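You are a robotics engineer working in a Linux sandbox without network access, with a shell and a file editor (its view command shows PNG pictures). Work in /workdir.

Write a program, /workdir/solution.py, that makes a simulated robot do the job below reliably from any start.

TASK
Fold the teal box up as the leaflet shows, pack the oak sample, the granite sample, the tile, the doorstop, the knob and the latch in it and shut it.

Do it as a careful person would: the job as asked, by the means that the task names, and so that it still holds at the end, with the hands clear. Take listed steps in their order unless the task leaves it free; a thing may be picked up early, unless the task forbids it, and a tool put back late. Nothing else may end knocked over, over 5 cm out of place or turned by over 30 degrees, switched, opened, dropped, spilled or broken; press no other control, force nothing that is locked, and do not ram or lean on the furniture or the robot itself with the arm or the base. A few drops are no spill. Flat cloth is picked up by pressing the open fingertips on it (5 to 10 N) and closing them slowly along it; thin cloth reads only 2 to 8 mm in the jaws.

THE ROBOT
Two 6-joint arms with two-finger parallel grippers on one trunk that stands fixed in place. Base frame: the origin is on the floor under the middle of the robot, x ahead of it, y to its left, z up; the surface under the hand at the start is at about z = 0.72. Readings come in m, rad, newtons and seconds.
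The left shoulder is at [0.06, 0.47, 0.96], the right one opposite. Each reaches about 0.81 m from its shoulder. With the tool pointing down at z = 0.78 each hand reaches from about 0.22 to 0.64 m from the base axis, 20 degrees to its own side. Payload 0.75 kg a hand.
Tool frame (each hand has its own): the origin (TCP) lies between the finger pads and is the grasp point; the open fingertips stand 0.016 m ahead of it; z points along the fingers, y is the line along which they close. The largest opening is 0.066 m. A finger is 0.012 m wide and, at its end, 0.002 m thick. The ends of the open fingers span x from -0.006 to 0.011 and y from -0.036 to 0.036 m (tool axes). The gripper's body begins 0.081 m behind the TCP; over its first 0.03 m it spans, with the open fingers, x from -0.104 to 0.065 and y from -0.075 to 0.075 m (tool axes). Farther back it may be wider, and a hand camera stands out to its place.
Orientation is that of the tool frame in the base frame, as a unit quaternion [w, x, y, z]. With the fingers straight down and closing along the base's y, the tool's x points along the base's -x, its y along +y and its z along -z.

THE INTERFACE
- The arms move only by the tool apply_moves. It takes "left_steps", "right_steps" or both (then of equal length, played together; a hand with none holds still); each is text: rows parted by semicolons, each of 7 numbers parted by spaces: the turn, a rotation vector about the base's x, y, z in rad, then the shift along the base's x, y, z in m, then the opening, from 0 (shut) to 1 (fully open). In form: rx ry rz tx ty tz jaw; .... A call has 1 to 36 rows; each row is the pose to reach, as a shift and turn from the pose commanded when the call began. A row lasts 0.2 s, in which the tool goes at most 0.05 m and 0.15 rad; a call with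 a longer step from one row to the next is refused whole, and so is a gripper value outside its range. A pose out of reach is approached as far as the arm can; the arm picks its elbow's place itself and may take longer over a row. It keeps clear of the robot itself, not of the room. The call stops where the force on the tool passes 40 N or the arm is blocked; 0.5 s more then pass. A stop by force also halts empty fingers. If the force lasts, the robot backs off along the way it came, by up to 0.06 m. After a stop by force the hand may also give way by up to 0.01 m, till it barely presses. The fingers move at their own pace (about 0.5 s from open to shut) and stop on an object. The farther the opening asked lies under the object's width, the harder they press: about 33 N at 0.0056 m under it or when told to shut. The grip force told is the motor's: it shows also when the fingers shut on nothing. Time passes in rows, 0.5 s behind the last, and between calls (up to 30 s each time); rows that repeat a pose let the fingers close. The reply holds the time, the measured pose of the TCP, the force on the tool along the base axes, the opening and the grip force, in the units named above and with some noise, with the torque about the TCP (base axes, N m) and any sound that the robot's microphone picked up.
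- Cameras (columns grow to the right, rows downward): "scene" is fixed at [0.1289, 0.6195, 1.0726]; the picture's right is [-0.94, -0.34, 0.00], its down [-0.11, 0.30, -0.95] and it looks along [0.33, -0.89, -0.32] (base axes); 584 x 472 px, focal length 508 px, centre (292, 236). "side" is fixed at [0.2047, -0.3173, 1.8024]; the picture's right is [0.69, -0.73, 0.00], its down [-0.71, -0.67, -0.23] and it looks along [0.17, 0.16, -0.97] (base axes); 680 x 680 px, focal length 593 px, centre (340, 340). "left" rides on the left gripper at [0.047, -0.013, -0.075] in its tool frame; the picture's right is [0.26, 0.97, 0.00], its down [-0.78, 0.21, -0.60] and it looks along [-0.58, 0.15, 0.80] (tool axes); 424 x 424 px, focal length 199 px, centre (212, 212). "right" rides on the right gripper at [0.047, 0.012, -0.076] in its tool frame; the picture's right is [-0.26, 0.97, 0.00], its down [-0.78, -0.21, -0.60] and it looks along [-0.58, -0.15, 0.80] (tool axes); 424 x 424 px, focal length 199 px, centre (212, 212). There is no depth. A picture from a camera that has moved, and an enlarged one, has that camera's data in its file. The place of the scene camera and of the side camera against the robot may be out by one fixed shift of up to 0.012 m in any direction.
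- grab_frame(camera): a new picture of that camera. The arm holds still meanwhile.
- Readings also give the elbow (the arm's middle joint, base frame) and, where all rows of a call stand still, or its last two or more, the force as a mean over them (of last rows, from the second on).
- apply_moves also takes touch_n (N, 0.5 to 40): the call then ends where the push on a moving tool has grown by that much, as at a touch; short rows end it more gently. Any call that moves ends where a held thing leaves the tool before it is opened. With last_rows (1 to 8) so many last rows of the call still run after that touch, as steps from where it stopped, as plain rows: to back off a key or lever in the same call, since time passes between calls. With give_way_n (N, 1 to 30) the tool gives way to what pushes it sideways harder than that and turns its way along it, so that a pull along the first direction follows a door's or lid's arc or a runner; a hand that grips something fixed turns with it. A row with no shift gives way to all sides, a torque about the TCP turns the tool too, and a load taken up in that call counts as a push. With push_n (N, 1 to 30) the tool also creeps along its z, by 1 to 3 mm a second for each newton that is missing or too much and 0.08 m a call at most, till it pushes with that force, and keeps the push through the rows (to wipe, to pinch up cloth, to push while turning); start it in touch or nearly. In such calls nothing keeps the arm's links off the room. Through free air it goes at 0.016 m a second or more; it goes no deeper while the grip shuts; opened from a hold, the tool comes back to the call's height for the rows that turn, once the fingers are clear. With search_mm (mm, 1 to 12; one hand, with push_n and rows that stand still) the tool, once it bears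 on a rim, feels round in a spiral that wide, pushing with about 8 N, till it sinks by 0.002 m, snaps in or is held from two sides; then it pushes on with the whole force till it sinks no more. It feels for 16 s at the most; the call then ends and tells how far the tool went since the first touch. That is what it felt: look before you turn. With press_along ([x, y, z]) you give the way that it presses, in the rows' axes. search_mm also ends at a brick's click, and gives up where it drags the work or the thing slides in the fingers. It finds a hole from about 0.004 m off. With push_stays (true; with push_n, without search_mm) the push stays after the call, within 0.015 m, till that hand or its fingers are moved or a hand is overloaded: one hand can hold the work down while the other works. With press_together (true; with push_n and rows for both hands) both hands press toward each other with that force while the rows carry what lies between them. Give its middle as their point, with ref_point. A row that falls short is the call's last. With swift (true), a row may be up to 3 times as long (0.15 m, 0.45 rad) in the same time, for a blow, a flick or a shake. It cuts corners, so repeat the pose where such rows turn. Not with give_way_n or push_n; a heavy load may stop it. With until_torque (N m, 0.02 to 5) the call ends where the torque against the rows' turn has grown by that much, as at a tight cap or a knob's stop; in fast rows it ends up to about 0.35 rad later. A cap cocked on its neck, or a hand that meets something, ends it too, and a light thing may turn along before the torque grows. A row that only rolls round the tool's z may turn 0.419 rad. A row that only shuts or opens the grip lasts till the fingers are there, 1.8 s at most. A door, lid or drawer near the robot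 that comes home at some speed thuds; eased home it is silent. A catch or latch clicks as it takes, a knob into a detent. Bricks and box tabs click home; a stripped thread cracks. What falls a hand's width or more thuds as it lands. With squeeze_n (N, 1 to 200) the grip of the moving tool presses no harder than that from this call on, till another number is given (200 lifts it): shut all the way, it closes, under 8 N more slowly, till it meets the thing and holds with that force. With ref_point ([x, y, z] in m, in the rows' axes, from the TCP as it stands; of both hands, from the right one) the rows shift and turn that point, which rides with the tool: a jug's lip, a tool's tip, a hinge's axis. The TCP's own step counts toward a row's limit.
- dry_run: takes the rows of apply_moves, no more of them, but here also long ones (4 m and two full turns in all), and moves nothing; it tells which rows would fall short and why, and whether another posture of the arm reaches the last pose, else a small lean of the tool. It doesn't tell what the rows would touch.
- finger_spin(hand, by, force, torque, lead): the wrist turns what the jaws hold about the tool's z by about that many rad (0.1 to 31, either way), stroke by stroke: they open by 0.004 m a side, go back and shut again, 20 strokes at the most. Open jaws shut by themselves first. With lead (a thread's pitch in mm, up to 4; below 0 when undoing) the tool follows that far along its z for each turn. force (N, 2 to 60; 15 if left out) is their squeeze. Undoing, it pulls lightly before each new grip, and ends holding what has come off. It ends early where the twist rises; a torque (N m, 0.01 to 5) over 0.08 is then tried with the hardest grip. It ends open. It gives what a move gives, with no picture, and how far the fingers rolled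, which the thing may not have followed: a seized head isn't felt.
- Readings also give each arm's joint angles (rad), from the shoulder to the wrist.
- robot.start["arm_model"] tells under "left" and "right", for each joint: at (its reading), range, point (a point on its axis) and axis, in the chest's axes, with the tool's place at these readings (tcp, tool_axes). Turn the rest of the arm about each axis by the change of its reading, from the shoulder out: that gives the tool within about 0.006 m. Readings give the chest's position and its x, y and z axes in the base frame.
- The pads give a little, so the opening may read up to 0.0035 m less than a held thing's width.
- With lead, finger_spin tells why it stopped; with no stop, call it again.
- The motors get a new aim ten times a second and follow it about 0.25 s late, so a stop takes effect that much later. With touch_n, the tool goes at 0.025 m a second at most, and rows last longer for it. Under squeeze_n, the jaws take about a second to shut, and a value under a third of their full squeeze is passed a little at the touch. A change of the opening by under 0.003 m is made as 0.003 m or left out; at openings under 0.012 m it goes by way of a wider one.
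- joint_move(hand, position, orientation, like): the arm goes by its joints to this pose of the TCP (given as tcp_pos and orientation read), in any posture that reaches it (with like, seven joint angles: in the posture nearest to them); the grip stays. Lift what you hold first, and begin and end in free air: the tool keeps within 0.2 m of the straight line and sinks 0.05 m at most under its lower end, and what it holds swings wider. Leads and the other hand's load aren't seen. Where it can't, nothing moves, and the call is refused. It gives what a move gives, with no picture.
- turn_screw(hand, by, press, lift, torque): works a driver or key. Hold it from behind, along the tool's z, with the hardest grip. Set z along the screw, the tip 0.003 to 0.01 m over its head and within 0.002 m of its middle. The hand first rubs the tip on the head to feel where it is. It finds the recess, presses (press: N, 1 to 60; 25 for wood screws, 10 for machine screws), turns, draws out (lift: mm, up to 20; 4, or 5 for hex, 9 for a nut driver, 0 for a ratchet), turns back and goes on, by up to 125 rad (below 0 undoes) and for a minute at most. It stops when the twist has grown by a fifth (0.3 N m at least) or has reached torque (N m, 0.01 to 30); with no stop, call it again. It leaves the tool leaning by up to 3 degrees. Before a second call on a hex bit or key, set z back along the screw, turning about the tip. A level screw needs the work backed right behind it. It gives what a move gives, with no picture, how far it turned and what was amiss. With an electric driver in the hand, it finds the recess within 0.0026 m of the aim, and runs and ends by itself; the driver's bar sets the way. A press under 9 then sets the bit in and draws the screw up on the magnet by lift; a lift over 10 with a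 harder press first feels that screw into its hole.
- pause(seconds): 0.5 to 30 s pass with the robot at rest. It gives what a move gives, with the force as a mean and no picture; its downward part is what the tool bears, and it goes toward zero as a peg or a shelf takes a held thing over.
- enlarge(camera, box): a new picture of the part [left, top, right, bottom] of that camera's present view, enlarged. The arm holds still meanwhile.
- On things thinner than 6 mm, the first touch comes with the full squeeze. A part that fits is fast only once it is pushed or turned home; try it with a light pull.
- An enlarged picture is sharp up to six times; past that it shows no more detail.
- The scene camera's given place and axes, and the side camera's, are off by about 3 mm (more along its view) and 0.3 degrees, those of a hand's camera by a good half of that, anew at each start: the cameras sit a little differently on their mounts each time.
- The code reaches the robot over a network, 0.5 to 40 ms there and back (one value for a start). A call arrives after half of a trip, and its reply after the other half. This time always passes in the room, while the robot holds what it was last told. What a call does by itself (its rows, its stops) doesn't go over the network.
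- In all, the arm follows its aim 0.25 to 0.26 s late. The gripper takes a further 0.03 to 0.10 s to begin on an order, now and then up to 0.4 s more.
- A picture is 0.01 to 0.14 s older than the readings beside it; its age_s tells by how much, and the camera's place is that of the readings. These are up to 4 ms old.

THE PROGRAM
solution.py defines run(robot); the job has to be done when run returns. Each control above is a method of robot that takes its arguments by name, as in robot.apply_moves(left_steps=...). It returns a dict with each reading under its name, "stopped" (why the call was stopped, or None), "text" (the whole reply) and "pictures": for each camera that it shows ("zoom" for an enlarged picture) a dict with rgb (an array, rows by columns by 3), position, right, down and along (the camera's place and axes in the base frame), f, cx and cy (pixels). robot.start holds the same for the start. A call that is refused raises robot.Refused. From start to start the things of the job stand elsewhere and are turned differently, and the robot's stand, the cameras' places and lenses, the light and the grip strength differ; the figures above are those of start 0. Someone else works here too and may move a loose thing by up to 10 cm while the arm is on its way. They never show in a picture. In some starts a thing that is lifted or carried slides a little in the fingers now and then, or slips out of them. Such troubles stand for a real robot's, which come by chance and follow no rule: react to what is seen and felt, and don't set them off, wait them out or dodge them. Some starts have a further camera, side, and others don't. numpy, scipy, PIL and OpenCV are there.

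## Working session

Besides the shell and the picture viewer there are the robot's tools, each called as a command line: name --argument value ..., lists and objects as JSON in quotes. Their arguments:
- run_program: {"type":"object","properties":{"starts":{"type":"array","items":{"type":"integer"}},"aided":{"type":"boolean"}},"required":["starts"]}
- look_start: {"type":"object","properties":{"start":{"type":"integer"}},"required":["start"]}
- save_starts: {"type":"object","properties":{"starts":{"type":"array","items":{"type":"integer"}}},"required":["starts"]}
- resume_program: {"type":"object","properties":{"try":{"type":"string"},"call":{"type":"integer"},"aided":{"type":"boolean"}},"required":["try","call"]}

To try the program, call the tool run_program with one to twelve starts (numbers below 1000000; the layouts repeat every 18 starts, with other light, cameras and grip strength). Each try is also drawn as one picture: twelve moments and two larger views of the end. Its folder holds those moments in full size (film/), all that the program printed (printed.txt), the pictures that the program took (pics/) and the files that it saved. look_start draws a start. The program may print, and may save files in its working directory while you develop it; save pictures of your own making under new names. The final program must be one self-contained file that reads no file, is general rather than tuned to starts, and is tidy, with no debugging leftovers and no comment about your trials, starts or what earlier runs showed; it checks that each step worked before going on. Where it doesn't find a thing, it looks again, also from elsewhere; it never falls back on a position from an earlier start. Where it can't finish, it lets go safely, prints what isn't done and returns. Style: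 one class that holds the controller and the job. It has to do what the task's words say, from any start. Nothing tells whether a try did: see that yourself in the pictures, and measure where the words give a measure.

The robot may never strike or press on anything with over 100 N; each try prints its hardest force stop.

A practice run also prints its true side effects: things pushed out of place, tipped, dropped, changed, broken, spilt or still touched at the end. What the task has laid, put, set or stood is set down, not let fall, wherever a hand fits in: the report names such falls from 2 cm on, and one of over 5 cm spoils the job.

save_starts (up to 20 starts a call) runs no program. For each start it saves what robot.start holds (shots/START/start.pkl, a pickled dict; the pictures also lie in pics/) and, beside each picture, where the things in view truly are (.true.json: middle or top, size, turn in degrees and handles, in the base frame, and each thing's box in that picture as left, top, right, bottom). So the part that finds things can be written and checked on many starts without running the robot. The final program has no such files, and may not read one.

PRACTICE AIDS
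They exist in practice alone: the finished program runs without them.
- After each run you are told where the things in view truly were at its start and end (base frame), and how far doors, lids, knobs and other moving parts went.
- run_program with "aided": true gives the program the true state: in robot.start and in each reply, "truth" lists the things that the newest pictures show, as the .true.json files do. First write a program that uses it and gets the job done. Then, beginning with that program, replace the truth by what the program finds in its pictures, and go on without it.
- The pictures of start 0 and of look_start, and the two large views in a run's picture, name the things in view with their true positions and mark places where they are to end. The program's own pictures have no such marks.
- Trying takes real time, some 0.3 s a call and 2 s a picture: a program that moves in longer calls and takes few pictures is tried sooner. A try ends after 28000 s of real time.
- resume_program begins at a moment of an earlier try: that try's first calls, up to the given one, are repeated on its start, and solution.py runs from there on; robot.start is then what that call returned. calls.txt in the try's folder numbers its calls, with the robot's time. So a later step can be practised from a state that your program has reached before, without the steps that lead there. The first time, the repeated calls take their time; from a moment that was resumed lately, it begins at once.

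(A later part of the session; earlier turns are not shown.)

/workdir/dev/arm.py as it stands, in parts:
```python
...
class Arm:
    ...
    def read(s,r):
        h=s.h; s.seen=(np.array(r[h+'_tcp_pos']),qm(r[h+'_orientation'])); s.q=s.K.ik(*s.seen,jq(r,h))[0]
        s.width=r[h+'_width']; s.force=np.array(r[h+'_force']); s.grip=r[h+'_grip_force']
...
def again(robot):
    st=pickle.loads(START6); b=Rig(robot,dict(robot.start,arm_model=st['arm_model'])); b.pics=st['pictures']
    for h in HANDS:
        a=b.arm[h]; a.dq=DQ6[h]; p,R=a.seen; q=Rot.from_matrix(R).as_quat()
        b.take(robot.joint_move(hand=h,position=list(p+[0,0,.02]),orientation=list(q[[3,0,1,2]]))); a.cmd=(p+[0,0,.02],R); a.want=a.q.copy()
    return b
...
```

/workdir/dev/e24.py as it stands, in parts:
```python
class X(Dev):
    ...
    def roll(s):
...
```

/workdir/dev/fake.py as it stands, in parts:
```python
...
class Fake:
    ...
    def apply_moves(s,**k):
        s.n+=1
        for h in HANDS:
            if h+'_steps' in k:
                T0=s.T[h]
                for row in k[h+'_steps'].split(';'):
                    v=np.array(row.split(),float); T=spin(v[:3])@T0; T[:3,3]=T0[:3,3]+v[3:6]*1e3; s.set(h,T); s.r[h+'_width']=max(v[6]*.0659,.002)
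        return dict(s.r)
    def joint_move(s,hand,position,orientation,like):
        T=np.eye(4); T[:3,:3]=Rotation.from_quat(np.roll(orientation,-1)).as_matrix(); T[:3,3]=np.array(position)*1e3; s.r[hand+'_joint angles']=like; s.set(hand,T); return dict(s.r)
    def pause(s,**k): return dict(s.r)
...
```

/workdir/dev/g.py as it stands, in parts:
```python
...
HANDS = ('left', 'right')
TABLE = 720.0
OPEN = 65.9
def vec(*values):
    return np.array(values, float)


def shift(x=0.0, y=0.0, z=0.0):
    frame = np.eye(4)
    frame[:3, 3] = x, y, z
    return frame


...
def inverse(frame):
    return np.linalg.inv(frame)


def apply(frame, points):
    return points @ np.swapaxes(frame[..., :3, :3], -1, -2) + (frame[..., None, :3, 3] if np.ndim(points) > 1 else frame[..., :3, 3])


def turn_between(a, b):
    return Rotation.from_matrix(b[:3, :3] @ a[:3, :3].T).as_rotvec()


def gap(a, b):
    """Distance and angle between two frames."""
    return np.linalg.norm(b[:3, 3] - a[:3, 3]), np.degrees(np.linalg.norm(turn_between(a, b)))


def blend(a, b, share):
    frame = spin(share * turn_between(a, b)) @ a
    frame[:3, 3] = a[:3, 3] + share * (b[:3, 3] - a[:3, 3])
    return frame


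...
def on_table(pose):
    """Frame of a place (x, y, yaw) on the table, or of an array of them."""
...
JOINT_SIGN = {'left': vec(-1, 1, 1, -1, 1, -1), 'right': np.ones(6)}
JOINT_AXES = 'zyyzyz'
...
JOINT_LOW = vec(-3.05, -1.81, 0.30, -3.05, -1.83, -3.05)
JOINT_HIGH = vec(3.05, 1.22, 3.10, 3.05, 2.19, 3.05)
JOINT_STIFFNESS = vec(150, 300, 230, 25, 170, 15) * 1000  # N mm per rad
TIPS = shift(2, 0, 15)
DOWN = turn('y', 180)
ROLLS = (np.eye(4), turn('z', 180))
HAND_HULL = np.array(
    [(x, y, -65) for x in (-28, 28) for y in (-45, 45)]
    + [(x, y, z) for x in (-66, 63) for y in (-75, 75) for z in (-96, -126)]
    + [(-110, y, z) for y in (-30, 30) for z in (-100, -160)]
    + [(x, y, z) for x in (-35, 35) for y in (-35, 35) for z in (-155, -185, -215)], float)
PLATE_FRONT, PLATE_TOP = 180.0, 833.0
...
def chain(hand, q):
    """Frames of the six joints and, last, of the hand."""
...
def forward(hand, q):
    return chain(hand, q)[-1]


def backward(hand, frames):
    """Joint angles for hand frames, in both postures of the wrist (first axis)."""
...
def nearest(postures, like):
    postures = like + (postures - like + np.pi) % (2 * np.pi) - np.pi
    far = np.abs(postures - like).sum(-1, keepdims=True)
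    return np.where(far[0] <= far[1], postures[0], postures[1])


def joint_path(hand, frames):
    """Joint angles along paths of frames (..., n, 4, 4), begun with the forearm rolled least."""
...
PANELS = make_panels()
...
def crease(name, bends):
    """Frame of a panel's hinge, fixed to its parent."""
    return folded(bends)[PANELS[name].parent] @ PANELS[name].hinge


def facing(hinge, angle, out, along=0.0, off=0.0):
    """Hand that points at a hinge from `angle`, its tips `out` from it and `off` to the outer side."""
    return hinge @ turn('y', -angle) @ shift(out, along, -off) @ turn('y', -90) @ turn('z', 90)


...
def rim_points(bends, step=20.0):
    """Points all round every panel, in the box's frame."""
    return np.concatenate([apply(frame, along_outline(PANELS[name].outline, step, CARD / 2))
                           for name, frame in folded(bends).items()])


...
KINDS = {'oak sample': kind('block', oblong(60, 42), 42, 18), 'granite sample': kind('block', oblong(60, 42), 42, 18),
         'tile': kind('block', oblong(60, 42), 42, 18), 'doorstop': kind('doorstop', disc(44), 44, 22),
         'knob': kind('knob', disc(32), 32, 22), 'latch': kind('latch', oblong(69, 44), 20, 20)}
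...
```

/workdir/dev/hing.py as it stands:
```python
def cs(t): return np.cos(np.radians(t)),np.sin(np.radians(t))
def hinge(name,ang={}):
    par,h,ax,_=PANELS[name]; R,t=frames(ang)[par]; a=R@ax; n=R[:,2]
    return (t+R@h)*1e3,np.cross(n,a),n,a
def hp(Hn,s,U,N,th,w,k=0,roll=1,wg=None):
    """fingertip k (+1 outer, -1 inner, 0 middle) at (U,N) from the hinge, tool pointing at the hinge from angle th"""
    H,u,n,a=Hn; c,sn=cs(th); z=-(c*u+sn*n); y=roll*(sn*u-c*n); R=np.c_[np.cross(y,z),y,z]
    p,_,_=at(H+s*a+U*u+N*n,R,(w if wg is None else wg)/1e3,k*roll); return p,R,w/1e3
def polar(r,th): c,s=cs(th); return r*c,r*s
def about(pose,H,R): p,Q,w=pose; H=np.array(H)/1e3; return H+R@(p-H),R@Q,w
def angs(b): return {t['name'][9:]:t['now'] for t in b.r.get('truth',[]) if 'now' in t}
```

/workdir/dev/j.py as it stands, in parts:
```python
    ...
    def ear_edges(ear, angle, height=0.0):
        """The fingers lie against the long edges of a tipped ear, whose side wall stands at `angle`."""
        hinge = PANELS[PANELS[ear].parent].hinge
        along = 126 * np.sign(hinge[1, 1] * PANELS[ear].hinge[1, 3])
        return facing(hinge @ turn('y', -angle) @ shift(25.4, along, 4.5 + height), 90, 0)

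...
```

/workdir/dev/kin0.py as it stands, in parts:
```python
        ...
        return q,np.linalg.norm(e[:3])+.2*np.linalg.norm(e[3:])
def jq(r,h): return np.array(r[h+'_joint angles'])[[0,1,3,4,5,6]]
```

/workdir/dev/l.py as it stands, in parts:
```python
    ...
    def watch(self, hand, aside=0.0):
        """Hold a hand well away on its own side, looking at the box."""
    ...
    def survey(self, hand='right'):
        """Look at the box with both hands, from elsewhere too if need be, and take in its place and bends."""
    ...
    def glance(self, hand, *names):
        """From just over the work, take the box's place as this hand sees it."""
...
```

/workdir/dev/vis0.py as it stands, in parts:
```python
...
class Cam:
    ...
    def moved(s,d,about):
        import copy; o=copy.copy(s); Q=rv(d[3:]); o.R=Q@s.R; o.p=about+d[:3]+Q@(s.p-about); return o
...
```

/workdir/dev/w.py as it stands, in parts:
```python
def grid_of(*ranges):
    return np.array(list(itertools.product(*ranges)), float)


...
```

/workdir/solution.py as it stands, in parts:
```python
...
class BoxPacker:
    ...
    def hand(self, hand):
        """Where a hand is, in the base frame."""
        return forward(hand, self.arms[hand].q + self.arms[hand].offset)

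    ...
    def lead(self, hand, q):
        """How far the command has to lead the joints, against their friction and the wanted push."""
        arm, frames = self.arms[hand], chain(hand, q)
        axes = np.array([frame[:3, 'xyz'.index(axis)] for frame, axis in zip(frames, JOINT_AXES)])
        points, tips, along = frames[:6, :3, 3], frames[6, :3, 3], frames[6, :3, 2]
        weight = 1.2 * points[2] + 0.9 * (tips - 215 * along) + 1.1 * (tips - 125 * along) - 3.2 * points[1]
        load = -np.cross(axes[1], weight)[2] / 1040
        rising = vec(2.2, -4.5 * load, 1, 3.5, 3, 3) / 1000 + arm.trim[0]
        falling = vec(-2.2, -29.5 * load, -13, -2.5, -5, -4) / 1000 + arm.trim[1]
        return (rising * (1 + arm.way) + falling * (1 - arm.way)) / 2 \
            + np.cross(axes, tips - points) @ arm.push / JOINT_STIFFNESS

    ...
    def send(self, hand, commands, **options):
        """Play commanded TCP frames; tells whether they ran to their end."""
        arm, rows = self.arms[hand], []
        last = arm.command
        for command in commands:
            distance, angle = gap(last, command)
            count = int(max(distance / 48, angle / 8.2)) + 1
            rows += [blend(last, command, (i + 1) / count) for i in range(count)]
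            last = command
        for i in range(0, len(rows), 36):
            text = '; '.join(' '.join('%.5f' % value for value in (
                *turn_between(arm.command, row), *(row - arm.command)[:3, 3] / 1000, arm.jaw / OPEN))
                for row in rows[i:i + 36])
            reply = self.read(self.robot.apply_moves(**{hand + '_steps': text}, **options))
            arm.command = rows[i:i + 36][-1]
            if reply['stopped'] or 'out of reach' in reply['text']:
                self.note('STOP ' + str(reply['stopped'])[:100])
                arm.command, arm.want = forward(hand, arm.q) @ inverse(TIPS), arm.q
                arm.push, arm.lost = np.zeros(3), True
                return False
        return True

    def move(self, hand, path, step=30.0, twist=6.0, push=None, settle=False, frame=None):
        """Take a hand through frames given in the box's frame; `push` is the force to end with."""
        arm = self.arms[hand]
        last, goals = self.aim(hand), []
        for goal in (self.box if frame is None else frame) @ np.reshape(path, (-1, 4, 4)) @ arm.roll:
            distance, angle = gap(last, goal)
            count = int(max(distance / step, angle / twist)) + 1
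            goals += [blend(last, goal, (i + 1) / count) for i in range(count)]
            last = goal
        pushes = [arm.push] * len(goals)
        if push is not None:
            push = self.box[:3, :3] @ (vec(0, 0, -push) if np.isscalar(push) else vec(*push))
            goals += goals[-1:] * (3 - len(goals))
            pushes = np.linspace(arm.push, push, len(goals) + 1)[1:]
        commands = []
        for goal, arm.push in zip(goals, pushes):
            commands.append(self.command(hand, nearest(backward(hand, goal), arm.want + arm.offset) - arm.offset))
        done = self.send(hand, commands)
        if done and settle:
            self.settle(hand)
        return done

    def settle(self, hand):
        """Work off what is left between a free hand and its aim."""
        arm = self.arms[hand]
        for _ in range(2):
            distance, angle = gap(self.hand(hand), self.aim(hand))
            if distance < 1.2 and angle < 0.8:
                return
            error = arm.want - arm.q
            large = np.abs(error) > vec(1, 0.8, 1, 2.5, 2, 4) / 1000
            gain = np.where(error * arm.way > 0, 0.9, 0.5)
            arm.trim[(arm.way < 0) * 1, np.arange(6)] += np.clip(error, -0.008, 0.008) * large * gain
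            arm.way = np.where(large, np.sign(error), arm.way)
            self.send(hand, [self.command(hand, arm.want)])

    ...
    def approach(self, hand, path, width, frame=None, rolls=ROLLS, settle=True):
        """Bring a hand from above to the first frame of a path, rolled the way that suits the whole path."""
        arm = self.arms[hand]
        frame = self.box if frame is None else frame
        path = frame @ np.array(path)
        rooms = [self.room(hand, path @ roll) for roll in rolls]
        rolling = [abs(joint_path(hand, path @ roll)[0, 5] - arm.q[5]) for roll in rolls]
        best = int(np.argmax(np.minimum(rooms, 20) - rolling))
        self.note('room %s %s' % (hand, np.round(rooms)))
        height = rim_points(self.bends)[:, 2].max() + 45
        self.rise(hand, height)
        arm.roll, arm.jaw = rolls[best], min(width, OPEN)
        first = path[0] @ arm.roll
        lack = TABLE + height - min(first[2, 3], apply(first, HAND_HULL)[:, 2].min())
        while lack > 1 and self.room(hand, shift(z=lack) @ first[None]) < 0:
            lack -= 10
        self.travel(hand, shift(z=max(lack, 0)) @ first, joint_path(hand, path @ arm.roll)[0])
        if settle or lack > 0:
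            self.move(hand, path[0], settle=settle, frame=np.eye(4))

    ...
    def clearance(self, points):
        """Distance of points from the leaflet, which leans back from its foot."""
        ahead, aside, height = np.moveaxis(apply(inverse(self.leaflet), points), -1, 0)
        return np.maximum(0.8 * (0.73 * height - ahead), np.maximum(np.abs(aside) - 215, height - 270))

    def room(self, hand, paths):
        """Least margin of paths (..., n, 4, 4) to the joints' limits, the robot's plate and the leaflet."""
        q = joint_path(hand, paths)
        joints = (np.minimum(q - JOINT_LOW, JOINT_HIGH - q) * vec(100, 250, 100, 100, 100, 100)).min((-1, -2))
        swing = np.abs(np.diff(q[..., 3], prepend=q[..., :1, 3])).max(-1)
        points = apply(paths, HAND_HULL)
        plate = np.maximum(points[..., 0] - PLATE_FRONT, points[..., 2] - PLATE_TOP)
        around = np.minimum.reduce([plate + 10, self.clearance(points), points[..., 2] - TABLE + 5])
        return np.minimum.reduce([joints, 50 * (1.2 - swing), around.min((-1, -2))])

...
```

```bash
cd /workdir/dev; mkdir -p old; mv e[0-9]*.py t[2-9].py t1[01].py arm.py lib?.py kin0.py vis0.py off.py fit*.py hing.py items.py lay.py st6.py cal_* old/; cp c.py j.py p.py l.py dv.py g.py old/
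cat > c.py <<'EOF'


class Slip(Exception):
    """A step went otherwise than it should; it can be tried again."""


class Stuck(Exception):
    """The job cannot go on."""


class BoxPacker:
    """Folds the mailer box, packs it and shuts it, going by what the cameras on the hands see."""

    # ------------------------------------------------------------ driving the arms
    def __init__(self, robot):
        self.robot = robot
        self.arms = {hand: SimpleNamespace(errors=np.zeros(12), offset=np.zeros(6), way=np.zeros(6), trim=np.zeros((2, 6)),
                                           push=np.zeros(3), roll=ROLLS[0], jaw=OPEN) for hand in HANDS}
        self.place = vec(0, 0, 0)
        self.bends = dict.fromkeys(PANELS, 0.0)
        self.leaflet = on_table((NEAREST_LEAFLET, 0, 0)) @ np.diag((1, 9, 1, 1))
        self.table = None
        self.things = {}
        self.packed = {}
        self.clicks = 0
        self.locked = self.counted = False
        self.read(robot.start)
        for hand in HANDS:
            self.lose_track(hand)

    @property
    def box(self):
        return on_table(self.place)

    def height(self):
        return max(rim_points(self.bends)[:, 2].max(), 25)

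    def read(self, reply):
        self.clicks += sum(line.count('click') for line in reply.get('text', '').splitlines() if line.startswith('heard'))
        for hand, arm in self.arms.items():
            if hand + '_tcp_pos' in reply:
                arm.q = np.delete(reply[hand + '_joint angles'], 2) * JOINT_SIGN[hand]
                arm.width = reply[hand + '_width'] * 1000
        return reply

    def hand(self, hand):
        """Where a hand is, in the base frame."""
        return forward(hand, self.arms[hand].q + self.arms[hand].offset)

    def aim(self, hand):
        return forward(hand, self.arms[hand].want + self.arms[hand].offset)

    def lose_track(self, hand):
        """After a stop, an arm's command is only known to lie near its reading."""
        arm = self.arms[hand]
        arm.command, arm.want = forward(hand, arm.q) @ inverse(TIPS), arm.q
        arm.push, arm.lost = np.zeros(3), True

    def reset(self, hand, q):
        """Go by the joints to a posture, so that the command is known again."""
        arm, tcp = self.arms[hand], forward(hand, q) @ inverse(TIPS)
        before = arm.q
        reply = self.read(self.robot.joint_move(
            hand=hand, position=list(tcp[:3, 3] / 1000), like=list(np.insert(q * JOINT_SIGN[hand], 2, 0)),
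            orientation=list(np.roll(Rotation.from_matrix(tcp[:3, :3]).as_quat(), 1))))
        self.lose_track(hand)
        if reply['stopped']:
            raise Slip(reply['stopped'])
        arm.command, arm.way, arm.lost = tcp, np.sign(arm.q - before), False

    def lead(self, hand, q):
        """How far the command has to lead the joints, against their friction and the wanted push."""
        arm, frames = self.arms[hand], chain(hand, q)
        axes = np.array([frame[:3, 'xyz'.index(axis)] for frame, axis in zip(frames, JOINT_AXES)])
        points, tips, along = frames[:6, :3, 3], frames[6, :3, 3], frames[6, :3, 2]
        weight = 1.2 * points[2] + 0.9 * (tips - 215 * along) + 1.1 * (tips - 125 * along) - 3.2 * points[1]
        load = -np.cross(axes[1], weight)[2] / 1040
        rising = vec(2.2, -4.5 * load, 1, 3.5, 3, 3) / 1000 + arm.trim[0]
        falling = vec(-2.2, -29.5 * load, -13, -2.5, -5, -4) / 1000 + arm.trim[1]
        return (rising * (1 + arm.way) + falling * (1 - arm.way)) / 2 \
            + np.cross(axes, tips - points) @ arm.push / JOINT_STIFFNESS

    def command(self, hand, q):
        arm = self.arms[hand]
        arm.way = np.clip(arm.way + (q - arm.want) / 0.0007, -1, 1)
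        arm.want = q
        return forward(hand, q + self.lead(hand, q)) @ inverse(TIPS)

    def send(self, hand, commands, **options):
        """Play commanded frames of the TCP."""
        arm, rows = self.arms[hand], []
        last = arm.command
        for command in commands:
            distance, angle = gap(last, command)
            count = int(max(distance / 48, angle / 8.2)) + 1
            rows += [blend(last, command, (i + 1) / count) for i in range(count)]
            last = command
        for i in range(0, len(rows), 36):
            text = '; '.join(' '.join('%.5f' % value for value in (
                *turn_between(arm.command, row), *(row - arm.command)[:3, 3] / 1000, arm.jaw / OPEN))
                for row in rows[i:i + 36])
            reply = self.read(self.robot.apply_moves(**{hand + '_steps': text}, **options))
            arm.command = rows[i:i + 36][-1]
            if reply['stopped'] or 'out of reach' in reply['text']:
                self.lose_track(hand)
                raise Slip(reply['stopped'] or 'a pose was out of reach')

    def move(self, hand, path, step=30.0, twist=6.0, push=None, settle=False, frame=None):
        """Take a hand through frames given in the box's frame; `push` is the force to end with."""
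        arm = self.arms[hand]
        last, goals = self.aim(hand), []
        for goal in (self.box if frame is None else frame) @ np.reshape(path, (-1, 4, 4)) @ arm.roll:
            distance, angle = gap(last, goal)
            count = int(max(distance / step, angle / twist)) + 1
            goals += [blend(last, goal, (i + 1) / count) for i in range(count)]
            last = goal
        pushes = [arm.push] * len(goals)
        if push is not None:
            push = self.box[:3, :3] @ (vec(0, 0, -push) if np.isscalar(push) else vec(*push))
            goals += goals[-1:] * (3 - len(goals))
            pushes = np.linspace(arm.push, push, len(goals) + 1)[1:]
        commands = []
        for goal, arm.push in zip(goals, pushes):
            commands.append(self.command(hand, nearest(backward(hand, goal), arm.want + arm.offset) - arm.offset))
        self.send(hand, commands)
        if settle:
            self.settle(hand)

    def settle(self, hand):
        """Work off what is left between a free hand and its aim."""
        arm = self.arms[hand]
        for _ in range(2):
            distance, angle = gap(self.hand(hand), self.aim(hand))
            if distance < 1.2 and angle < 0.8:
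                return
            if distance > 9:
                raise Slip('the %s hand met something on its way' % hand)
            error = arm.want - arm.q
            large = np.abs(error) > vec(1, 0.8, 1, 2.5, 2, 4) / 1000
            gain = np.where(error * arm.way > 0, 0.9, 0.5)
            arm.trim[(arm.way < 0) * 1, np.arange(6)] += np.clip(error, -0.008, 0.008) * large * gain
            arm.trim = np.clip(arm.trim, -0.012, 0.012)
            arm.way = np.where(large, np.sign(error), arm.way)
            self.send(hand, [self.command(hand, arm.want)])

    def jaws(self, hand, width, squeeze=200):
        arm = self.arms[hand]
        arm.jaw = min(width, OPEN)
        self.send(hand, [arm.command], squeeze_n=squeeze)
        return arm.width

    def grip(self, hand, least, most, squeeze=200):
        """Shut the jaws on something that should be this thick."""
        if not least < self.jaws(hand, 0, squeeze) < most:
            raise Slip('the %s hand holds %.1f mm' % (hand, self.arms[hand].width))

    def wait(self, seconds):
        self.read(self.robot.pause(seconds=seconds))

    def lifted(self, hand, frame, height):
        """A frame moved up till no part of the hand is lower than this over the table, as far as the arm can."""
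        lack = TABLE + height - min(frame[2, 3], apply(frame, HAND_HULL)[:, 2].min())
        while lack > 1 and self.room(hand, shift(z=lack) @ frame[None]) < 0:
            lack -= 10
        return shift(z=max(lack, 0)) @ frame

    def rise(self, hand, height):
        above = self.lifted(hand, self.aim(hand), height)
        if above[2, 3] > self.aim(hand)[2, 3] + 1:
            self.move(hand, above @ self.arms[hand].roll, step=45, push=0, frame=BASE)

    def travel(self, hand, frame, posture):
        """By the joints to a frame in the air, in an arc that is high enough to pass the box and the leaflet."""
        arm = self.arms[hand]
        if arm.lost:
            self.reset(hand, arm.q - vec(0, 0.03, 0, 0, 0, 0))
        goal = nearest(backward(hand, frame), posture) - arm.offset
        shares = np.linspace(0, 1, int(np.abs(goal - arm.want).max() / 0.13) + 2)
        for arc in (0, 0.08, 0.16, 0.28, 0.4):
            path = arm.want + np.outer(shares, goal - arm.want)
            path[:, 1] -= arc * np.minimum(2 * np.sin(np.pi * shares), 1)
            points = apply(np.array([forward(hand, q + arm.offset) for q in path]), np.r_[HAND_HULL, [(0, 0, 10)]])
            margins = np.minimum(points[..., 2] - TABLE - self.height(), self.clearance(points)).min(1)
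            if np.all(margins > np.minimum(np.interp(shares, (0, 1), margins[[0, -1]]) - 4, 25)):
                break
        self.send(hand, [self.command(hand, q) for q in path[1:]])
        if np.abs(arm.q - goal).max() > 0.6:
            self.reset(hand, goal)

    def approach(self, hand, path, width, frame=None, rolls=ROLLS):
        """Bring a hand from above to the first frame of a path, rolled the way that suits the whole path."""
        arm = self.arms[hand]
        path = (self.box if frame is None else frame) @ np.array(path)
        rooms = [self.room(hand, path @ roll) for roll in rolls]
        rolling = [abs(joint_path(hand, path @ roll)[0, 5] - arm.q[5]) for roll in rolls]
        if max(rooms) < -8:
            raise Slip('there is no room for the %s hand' % hand)
        self.rise(hand, self.height() + 45)
        arm.roll, arm.jaw = rolls[int(np.argmax(np.minimum(rooms, 20) - rolling))], min(width, OPEN)
        first = path[0] @ arm.roll
        above = self.lifted(hand, first, self.height() + 45)
        self.travel(hand, above, joint_path(hand, path @ arm.roll)[0])
        if above[2, 3] > first[2, 3]:
            self.move(hand, path[0], frame=BASE)

    def park(self, hand):
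        spot = shift(300, 420 if hand == 'left' else -420, 1020)
        if gap(self.hand(hand), spot)[0] > 20:
            self.approach(hand, [spot @ DOWN], OPEN, BASE)

    def let_go(self):
        """Loosen both hands from whatever they touch and draw them back."""
        for hand, arm in self.arms.items():
            for _ in range(3):
                try:
                    if self.hand(hand)[2, 3] < TABLE + 260:
                        if arm.jaw < arm.width - 2:
                            self.jaws(hand, arm.width + 16)
                        away = shift(z=10) @ self.aim(hand) @ shift(z=-45)
                        if self.room(hand, away[None]) > -5:
                            self.move(hand, away @ arm.roll, push=0, frame=BASE)
                        self.rise(hand, self.height() + 60)
                    break
                except Slip:
                    continue

    # ------------------------------------------------------------ finding room
    def clearance(self, points):
        """Distance of points from the leaflet, which leans back from its foot."""
        ahead, aside, height = np.moveaxis(apply(inverse(self.leaflet), points), -1, 0)
        return np.maximum(0.8 * (0.73 * height - ahead), np.maximum(np.abs(aside) - 215, height - 270))

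    def within_table(self, points):
        cells = np.clip((points[..., :2] - TABLE_CORNER) / TABLE_STEP, 0, vec(*self.table.shape[::-1]) - 1).astype(int)
        return self.table[cells[..., 1], cells[..., 0]]

    def room(self, hand, paths):
        """Least margin of paths (..., n, 4, 4) to the joints' limits, the robot's plate and the leaflet."""
        q = joint_path(hand, paths)
        joints = (np.minimum(q - JOINT_LOW, JOINT_HIGH - q) * vec(100, 250, 100, 100, 100, 100)).min((-1, -2))
        swing = np.abs(np.diff(q[..., 3], prepend=q[..., :1, 3])).max(-1)
        points = apply(paths, HAND_HULL)
        plate = np.maximum(points[..., 0] - PLATE_FRONT, points[..., 2] - PLATE_TOP)
        around = np.minimum.reduce([plate + 10, self.clearance(points), points[..., 2] - TABLE + 5])
        return np.minimum.reduce([joints, 50 * (1.2 - swing), around.min((-1, -2))])

    def best_room(self, hand, paths):
        return np.maximum(*(self.room(hand, paths @ roll) for roll in ROLLS))

    def in_tray(self, place):
        return np.abs(apply(inverse(self.box), vec(*place[:2], TABLE))[:2]).max() < 96

    def box_room(self, places, support=()):
        """Least margin of the box at these places to what is around it; the panels named need the table under them."""
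        frames = on_table(places)
        points = apply(frames, rim_points(self.bends))
        room = np.minimum(self.clearance(points), np.where(points[..., 2] > TABLE + 30, points[..., 0] - PLATE_FRONT, 99))
        for name, place in self.things.items():
            if not self.in_tray(place):
                beside = np.hypot(points[..., 0] - place[0], points[..., 1] - place[1]) - KINDS[name].radius
                room = np.minimum(room, np.maximum(beside, points[..., 2] - TABLE - 25))
        corners = np.concatenate([PANELS[name].outline for name in ('floor', *support)])
        return np.minimum(room.min(-1), self.within_table(apply(frames, np.insert(corners, 2, 0, 1))).min(-1) + 15)

    def room_for(self, places, needs, support=()):
        """Least margin at each place of the box, for these (hand, path) needs."""
        room = self.box_room(places, support)
        for hand, path in needs:
            good = room > -15
            room[good] = np.minimum(room[good], self.best_room(hand, on_table(places[good])[:, None] @ np.array(path)))
        return room

    def handles(self):
        """Grips to slide the box by, with the opening that they need: on a standing wall, or else on a tipped ear."""
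        if self.bends['back'] > 45:
            return []
        walls = [(facing(crease(side, self.bends), self.bends[side], 24, along), 26)
                 for side in ('side+', 'side-') if self.bends[side] > 60 for along in (0, -45, 45)]
        return walls or [(self.ear_edges(ear, self.bends[PANELS[ear].parent]), 62)
                         for ear in EARS if self.bends[ear] > TIPPED]

    def routes(self, place):
        """Ways for the box to a place: straight, or with one part of the change made first or last."""
        for first in ((0.5, 0.5, 0.5), (1, 0, 0), (0, 1, 0), (1, 1, 0), (0, 0, 1), (1, 0, 1), (0, 1, 1)):
            corners = (self.place, self.place + (place - self.place) * first, place)
            yield np.concatenate([np.linspace(a, b, int(np.abs((b - a) * (1, 1, 3)).max() / 20) + 2)
                                  for a, b in zip(corners, corners[1:])])

    def plan_slide(self, needs, support):
        """The route and the handle that give these needs the most room; none if the box stands well enough."""
        here = self.room_for(self.place[None], needs, support)[0]
        if here > 12 or not self.handles():
            return None
        places = grid_of(range(270, 561, 10), range(-460, 61, 20), range(-56, 49, 8))
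        scores = np.concatenate([self.room_for(part, needs, support) for part in np.array_split(places, 8)])
        scores = np.minimum(scores, 28) - np.linalg.norm((places - self.place) * (1, 1, 3), axis=1) / 60
        best, plan = here + 3, None
        for i in np.argsort(-scores)[:40]:
            for route in self.routes(places[i]):
                if scores[i] <= best:
                    return plan
                passing = self.box_room(route)
                score = scores[i] + 3 * min(passing.min() - min(passing[0], 6) + 1, 0)
                for handle, opening in self.handles() if score > best else ():
                    path = np.r_[[self.box @ handle @ shift(z=-50)], on_table(route) @ handle]
                    carried = min(score, 3 * self.best_room('right', path))
                    if carried > best:
                        best, plan = carried, (route, handle, opening)
        return plan

    def make_room(self, needs, support=()):
        """Slide the box to where the hands can do what comes next; tells whether it was moved."""
        for attempt in range(2):
            plan = self.plan_slide(needs, support)
            if plan is None:
                return attempt > 0
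            route, handle, opening = plan
            above = handle @ shift(z=-50)
            self.watch('left')
            self.approach('right', [above, *inverse(self.box) @ on_table(route) @ handle], opening)
            self.glance('right')
            self.move('right', handle, step=15, settle=True)
            self.grip('right', 1.5, opening - 8, squeeze=200 if opening < 40 else 25)
            route += np.linspace(self.place - route[0], 0, len(route))
            self.move('right', on_table(route) @ shift(z=1) @ handle, step=21, twist=7, frame=BASE)
            self.place = route[-1]
            self.move('right', handle)
            self.jaws('right', opening - 6)
            self.move('right', above)
            self.survey()
            if self.room_for(self.place[None], needs, support)[0] > 4:
                break
        return True
EOF
grep -n "heard" ../runs/038*/printed.txt ../runs/039*/printed.txt | head; head -c 1500 ../runs/043*/calls.txt; ls ../runs/043*; tail -n 30 ../runs/043*/printed.txt | cut -c1-170
```

```text
../runs/038_start6/printed.txt:3:   ! heard: click, click
../runs/039_start6/printed.txt:3:   ! heard: click, click
1 0.8 s joint_move
2 1.6 s joint_move
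3 3.7 s apply_moves
4 4.4 s apply_moves
5 5.2 s apply_moves
6 5.9 s apply_moves
7 6.8 s apply_moves
8 7.7 s apply_moves
9 8.4 s apply_moves
10 9.7 s apply_moves
11 15.2 s apply_moves
12 18.1 s apply_moves
13 19.4 s apply_moves
14 21.5 s apply_moves
15 23.7 s apply_moves
16 25.4 s apply_moves
17 27.0 s apply_moves
18 28.1 s apply_moves
19 30.7 s apply_moves
20 34.8 s apply_moves
21 35.5 s apply_moves
22 36.2 s apply_moves
23 37.0 s apply_moves
24 38.1 s apply_moves
25 38.8 s apply_moves
26 39.5 s apply_moves
27 41.0 s apply_moves
28 42.5 s apply_moves
29 43.3 s apply_moves
30 46.4 s apply_moves
31 48.1 s apply_moves
32 49.0 s apply_moves
33 50.0 s apply_moves
34 51.1 s apply_moves
35 56.8 s apply_moves
36 57.5 s apply_moves
37 58.2 s apply_moves
38 59.0 s apply_moves
39 60.3 s apply_moves
40 61.0 s apply_moves
41 61.9 s apply_moves
42 63.2 s apply_moves
43 67.2 s apply_moves
44 87.7 s pause
45 90.8 s apply_moves
46 91.7 s apply_moves
47 92.6 s apply_moves
48 94.8 s apply_moves
49 96.0 s apply_moves
50 96.7 s apply_moves
51 97.4 s apply_moves
52 98.2 s apply_moves
53 99.2 s apply_moves
54 100.1 s apply_moves
55 101.2 s apply_moves
56 101.9 s apply_moves
57 103.7 s apply_moves
58 104.6 s apply_moves
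59 105.7 s apply_moves
60 109.0 s apply_moves
61 110.0 s apply_moves
62 110.9 s apply_moves
63 111.6 s apply_moves
64 112.5 s apply_moves
65 113.2 s apply_moves
66 114.0 s apply_moves
67 115.1 s apply_moves
68 120.6 s apply_moves
69 123.7 s applycalls.txt
film
film.png
pics
printed.txt
solution.py
[(67, 182, 35, 45, 1)] w44.8 e[-0 0 3] F[ 6 9 -0] box[ 0 0 -0 0 0] {lid 71.3}
[(69, 149, 35, 45, 1)] w44.8 e[-2 4 4] F[ 6 10 -1] box[ 0 0 -0 0 0] {tuck 91.2, lid 72.9}
[(75, 149, 35, 45, 1)] w44.8 e[-2 2 -1] F[-3 -6 2] box[ 0 -1 -0 0 0] {tuck 94.3, lid 79.1}
[(81, 149, 35, 45, 1)] w44.8 e[-2 2 -1] F[-3 -6 2] box[ 0 -1 -0 0 0] {tuck 96.0, lid 84.4}
[(82, 152, 20, 45, 1)] w44.8 e[-1 0 1] F[ 5 8 -2] box[-1 -2 -0 0 0] {tuck 90.7}
[(86, 160, 0, 45, 1)] w44.8 e[1 1 2] F[ 4 5 -1] box[-1 -2 -0 0 0] {lid 87.1}
[(90, 165, -5, 45, 1)] w44.8 e[ 1 -1 -2] F[-3 -5 4] box[-1 -2 -0 0 0] {tuck 88.3, lid 91.5}
[press] w44.6 e[ 0 -1 -5] F[ 1 -1 3] box[-1 -2 -0 0 0] {}
[held] w44.6 e[-0 -2 -7] F[ 0 -0 4] box[-1 -2 -0 0 0] {tuck 87.1, lid 92.9}
[look] w44.8 e[-0 2 2] F[-0 1 -2] box[-1 -2 -0 0 0] {}
[look] w44.8 e[0 4 9] F[ 2 2 -2] box[ 0 0 -0 0 0] {}
END  {'front ear-': 89.6, 'side-': 88.7, 'back ear-': 90.0, 'front ear+': 89.6, 'side+': 89.4, 'back ear+': 89.9, 'front': 89.5, 'rim': 81.2, 'inner': 97.9, 'back': 90.5,
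```

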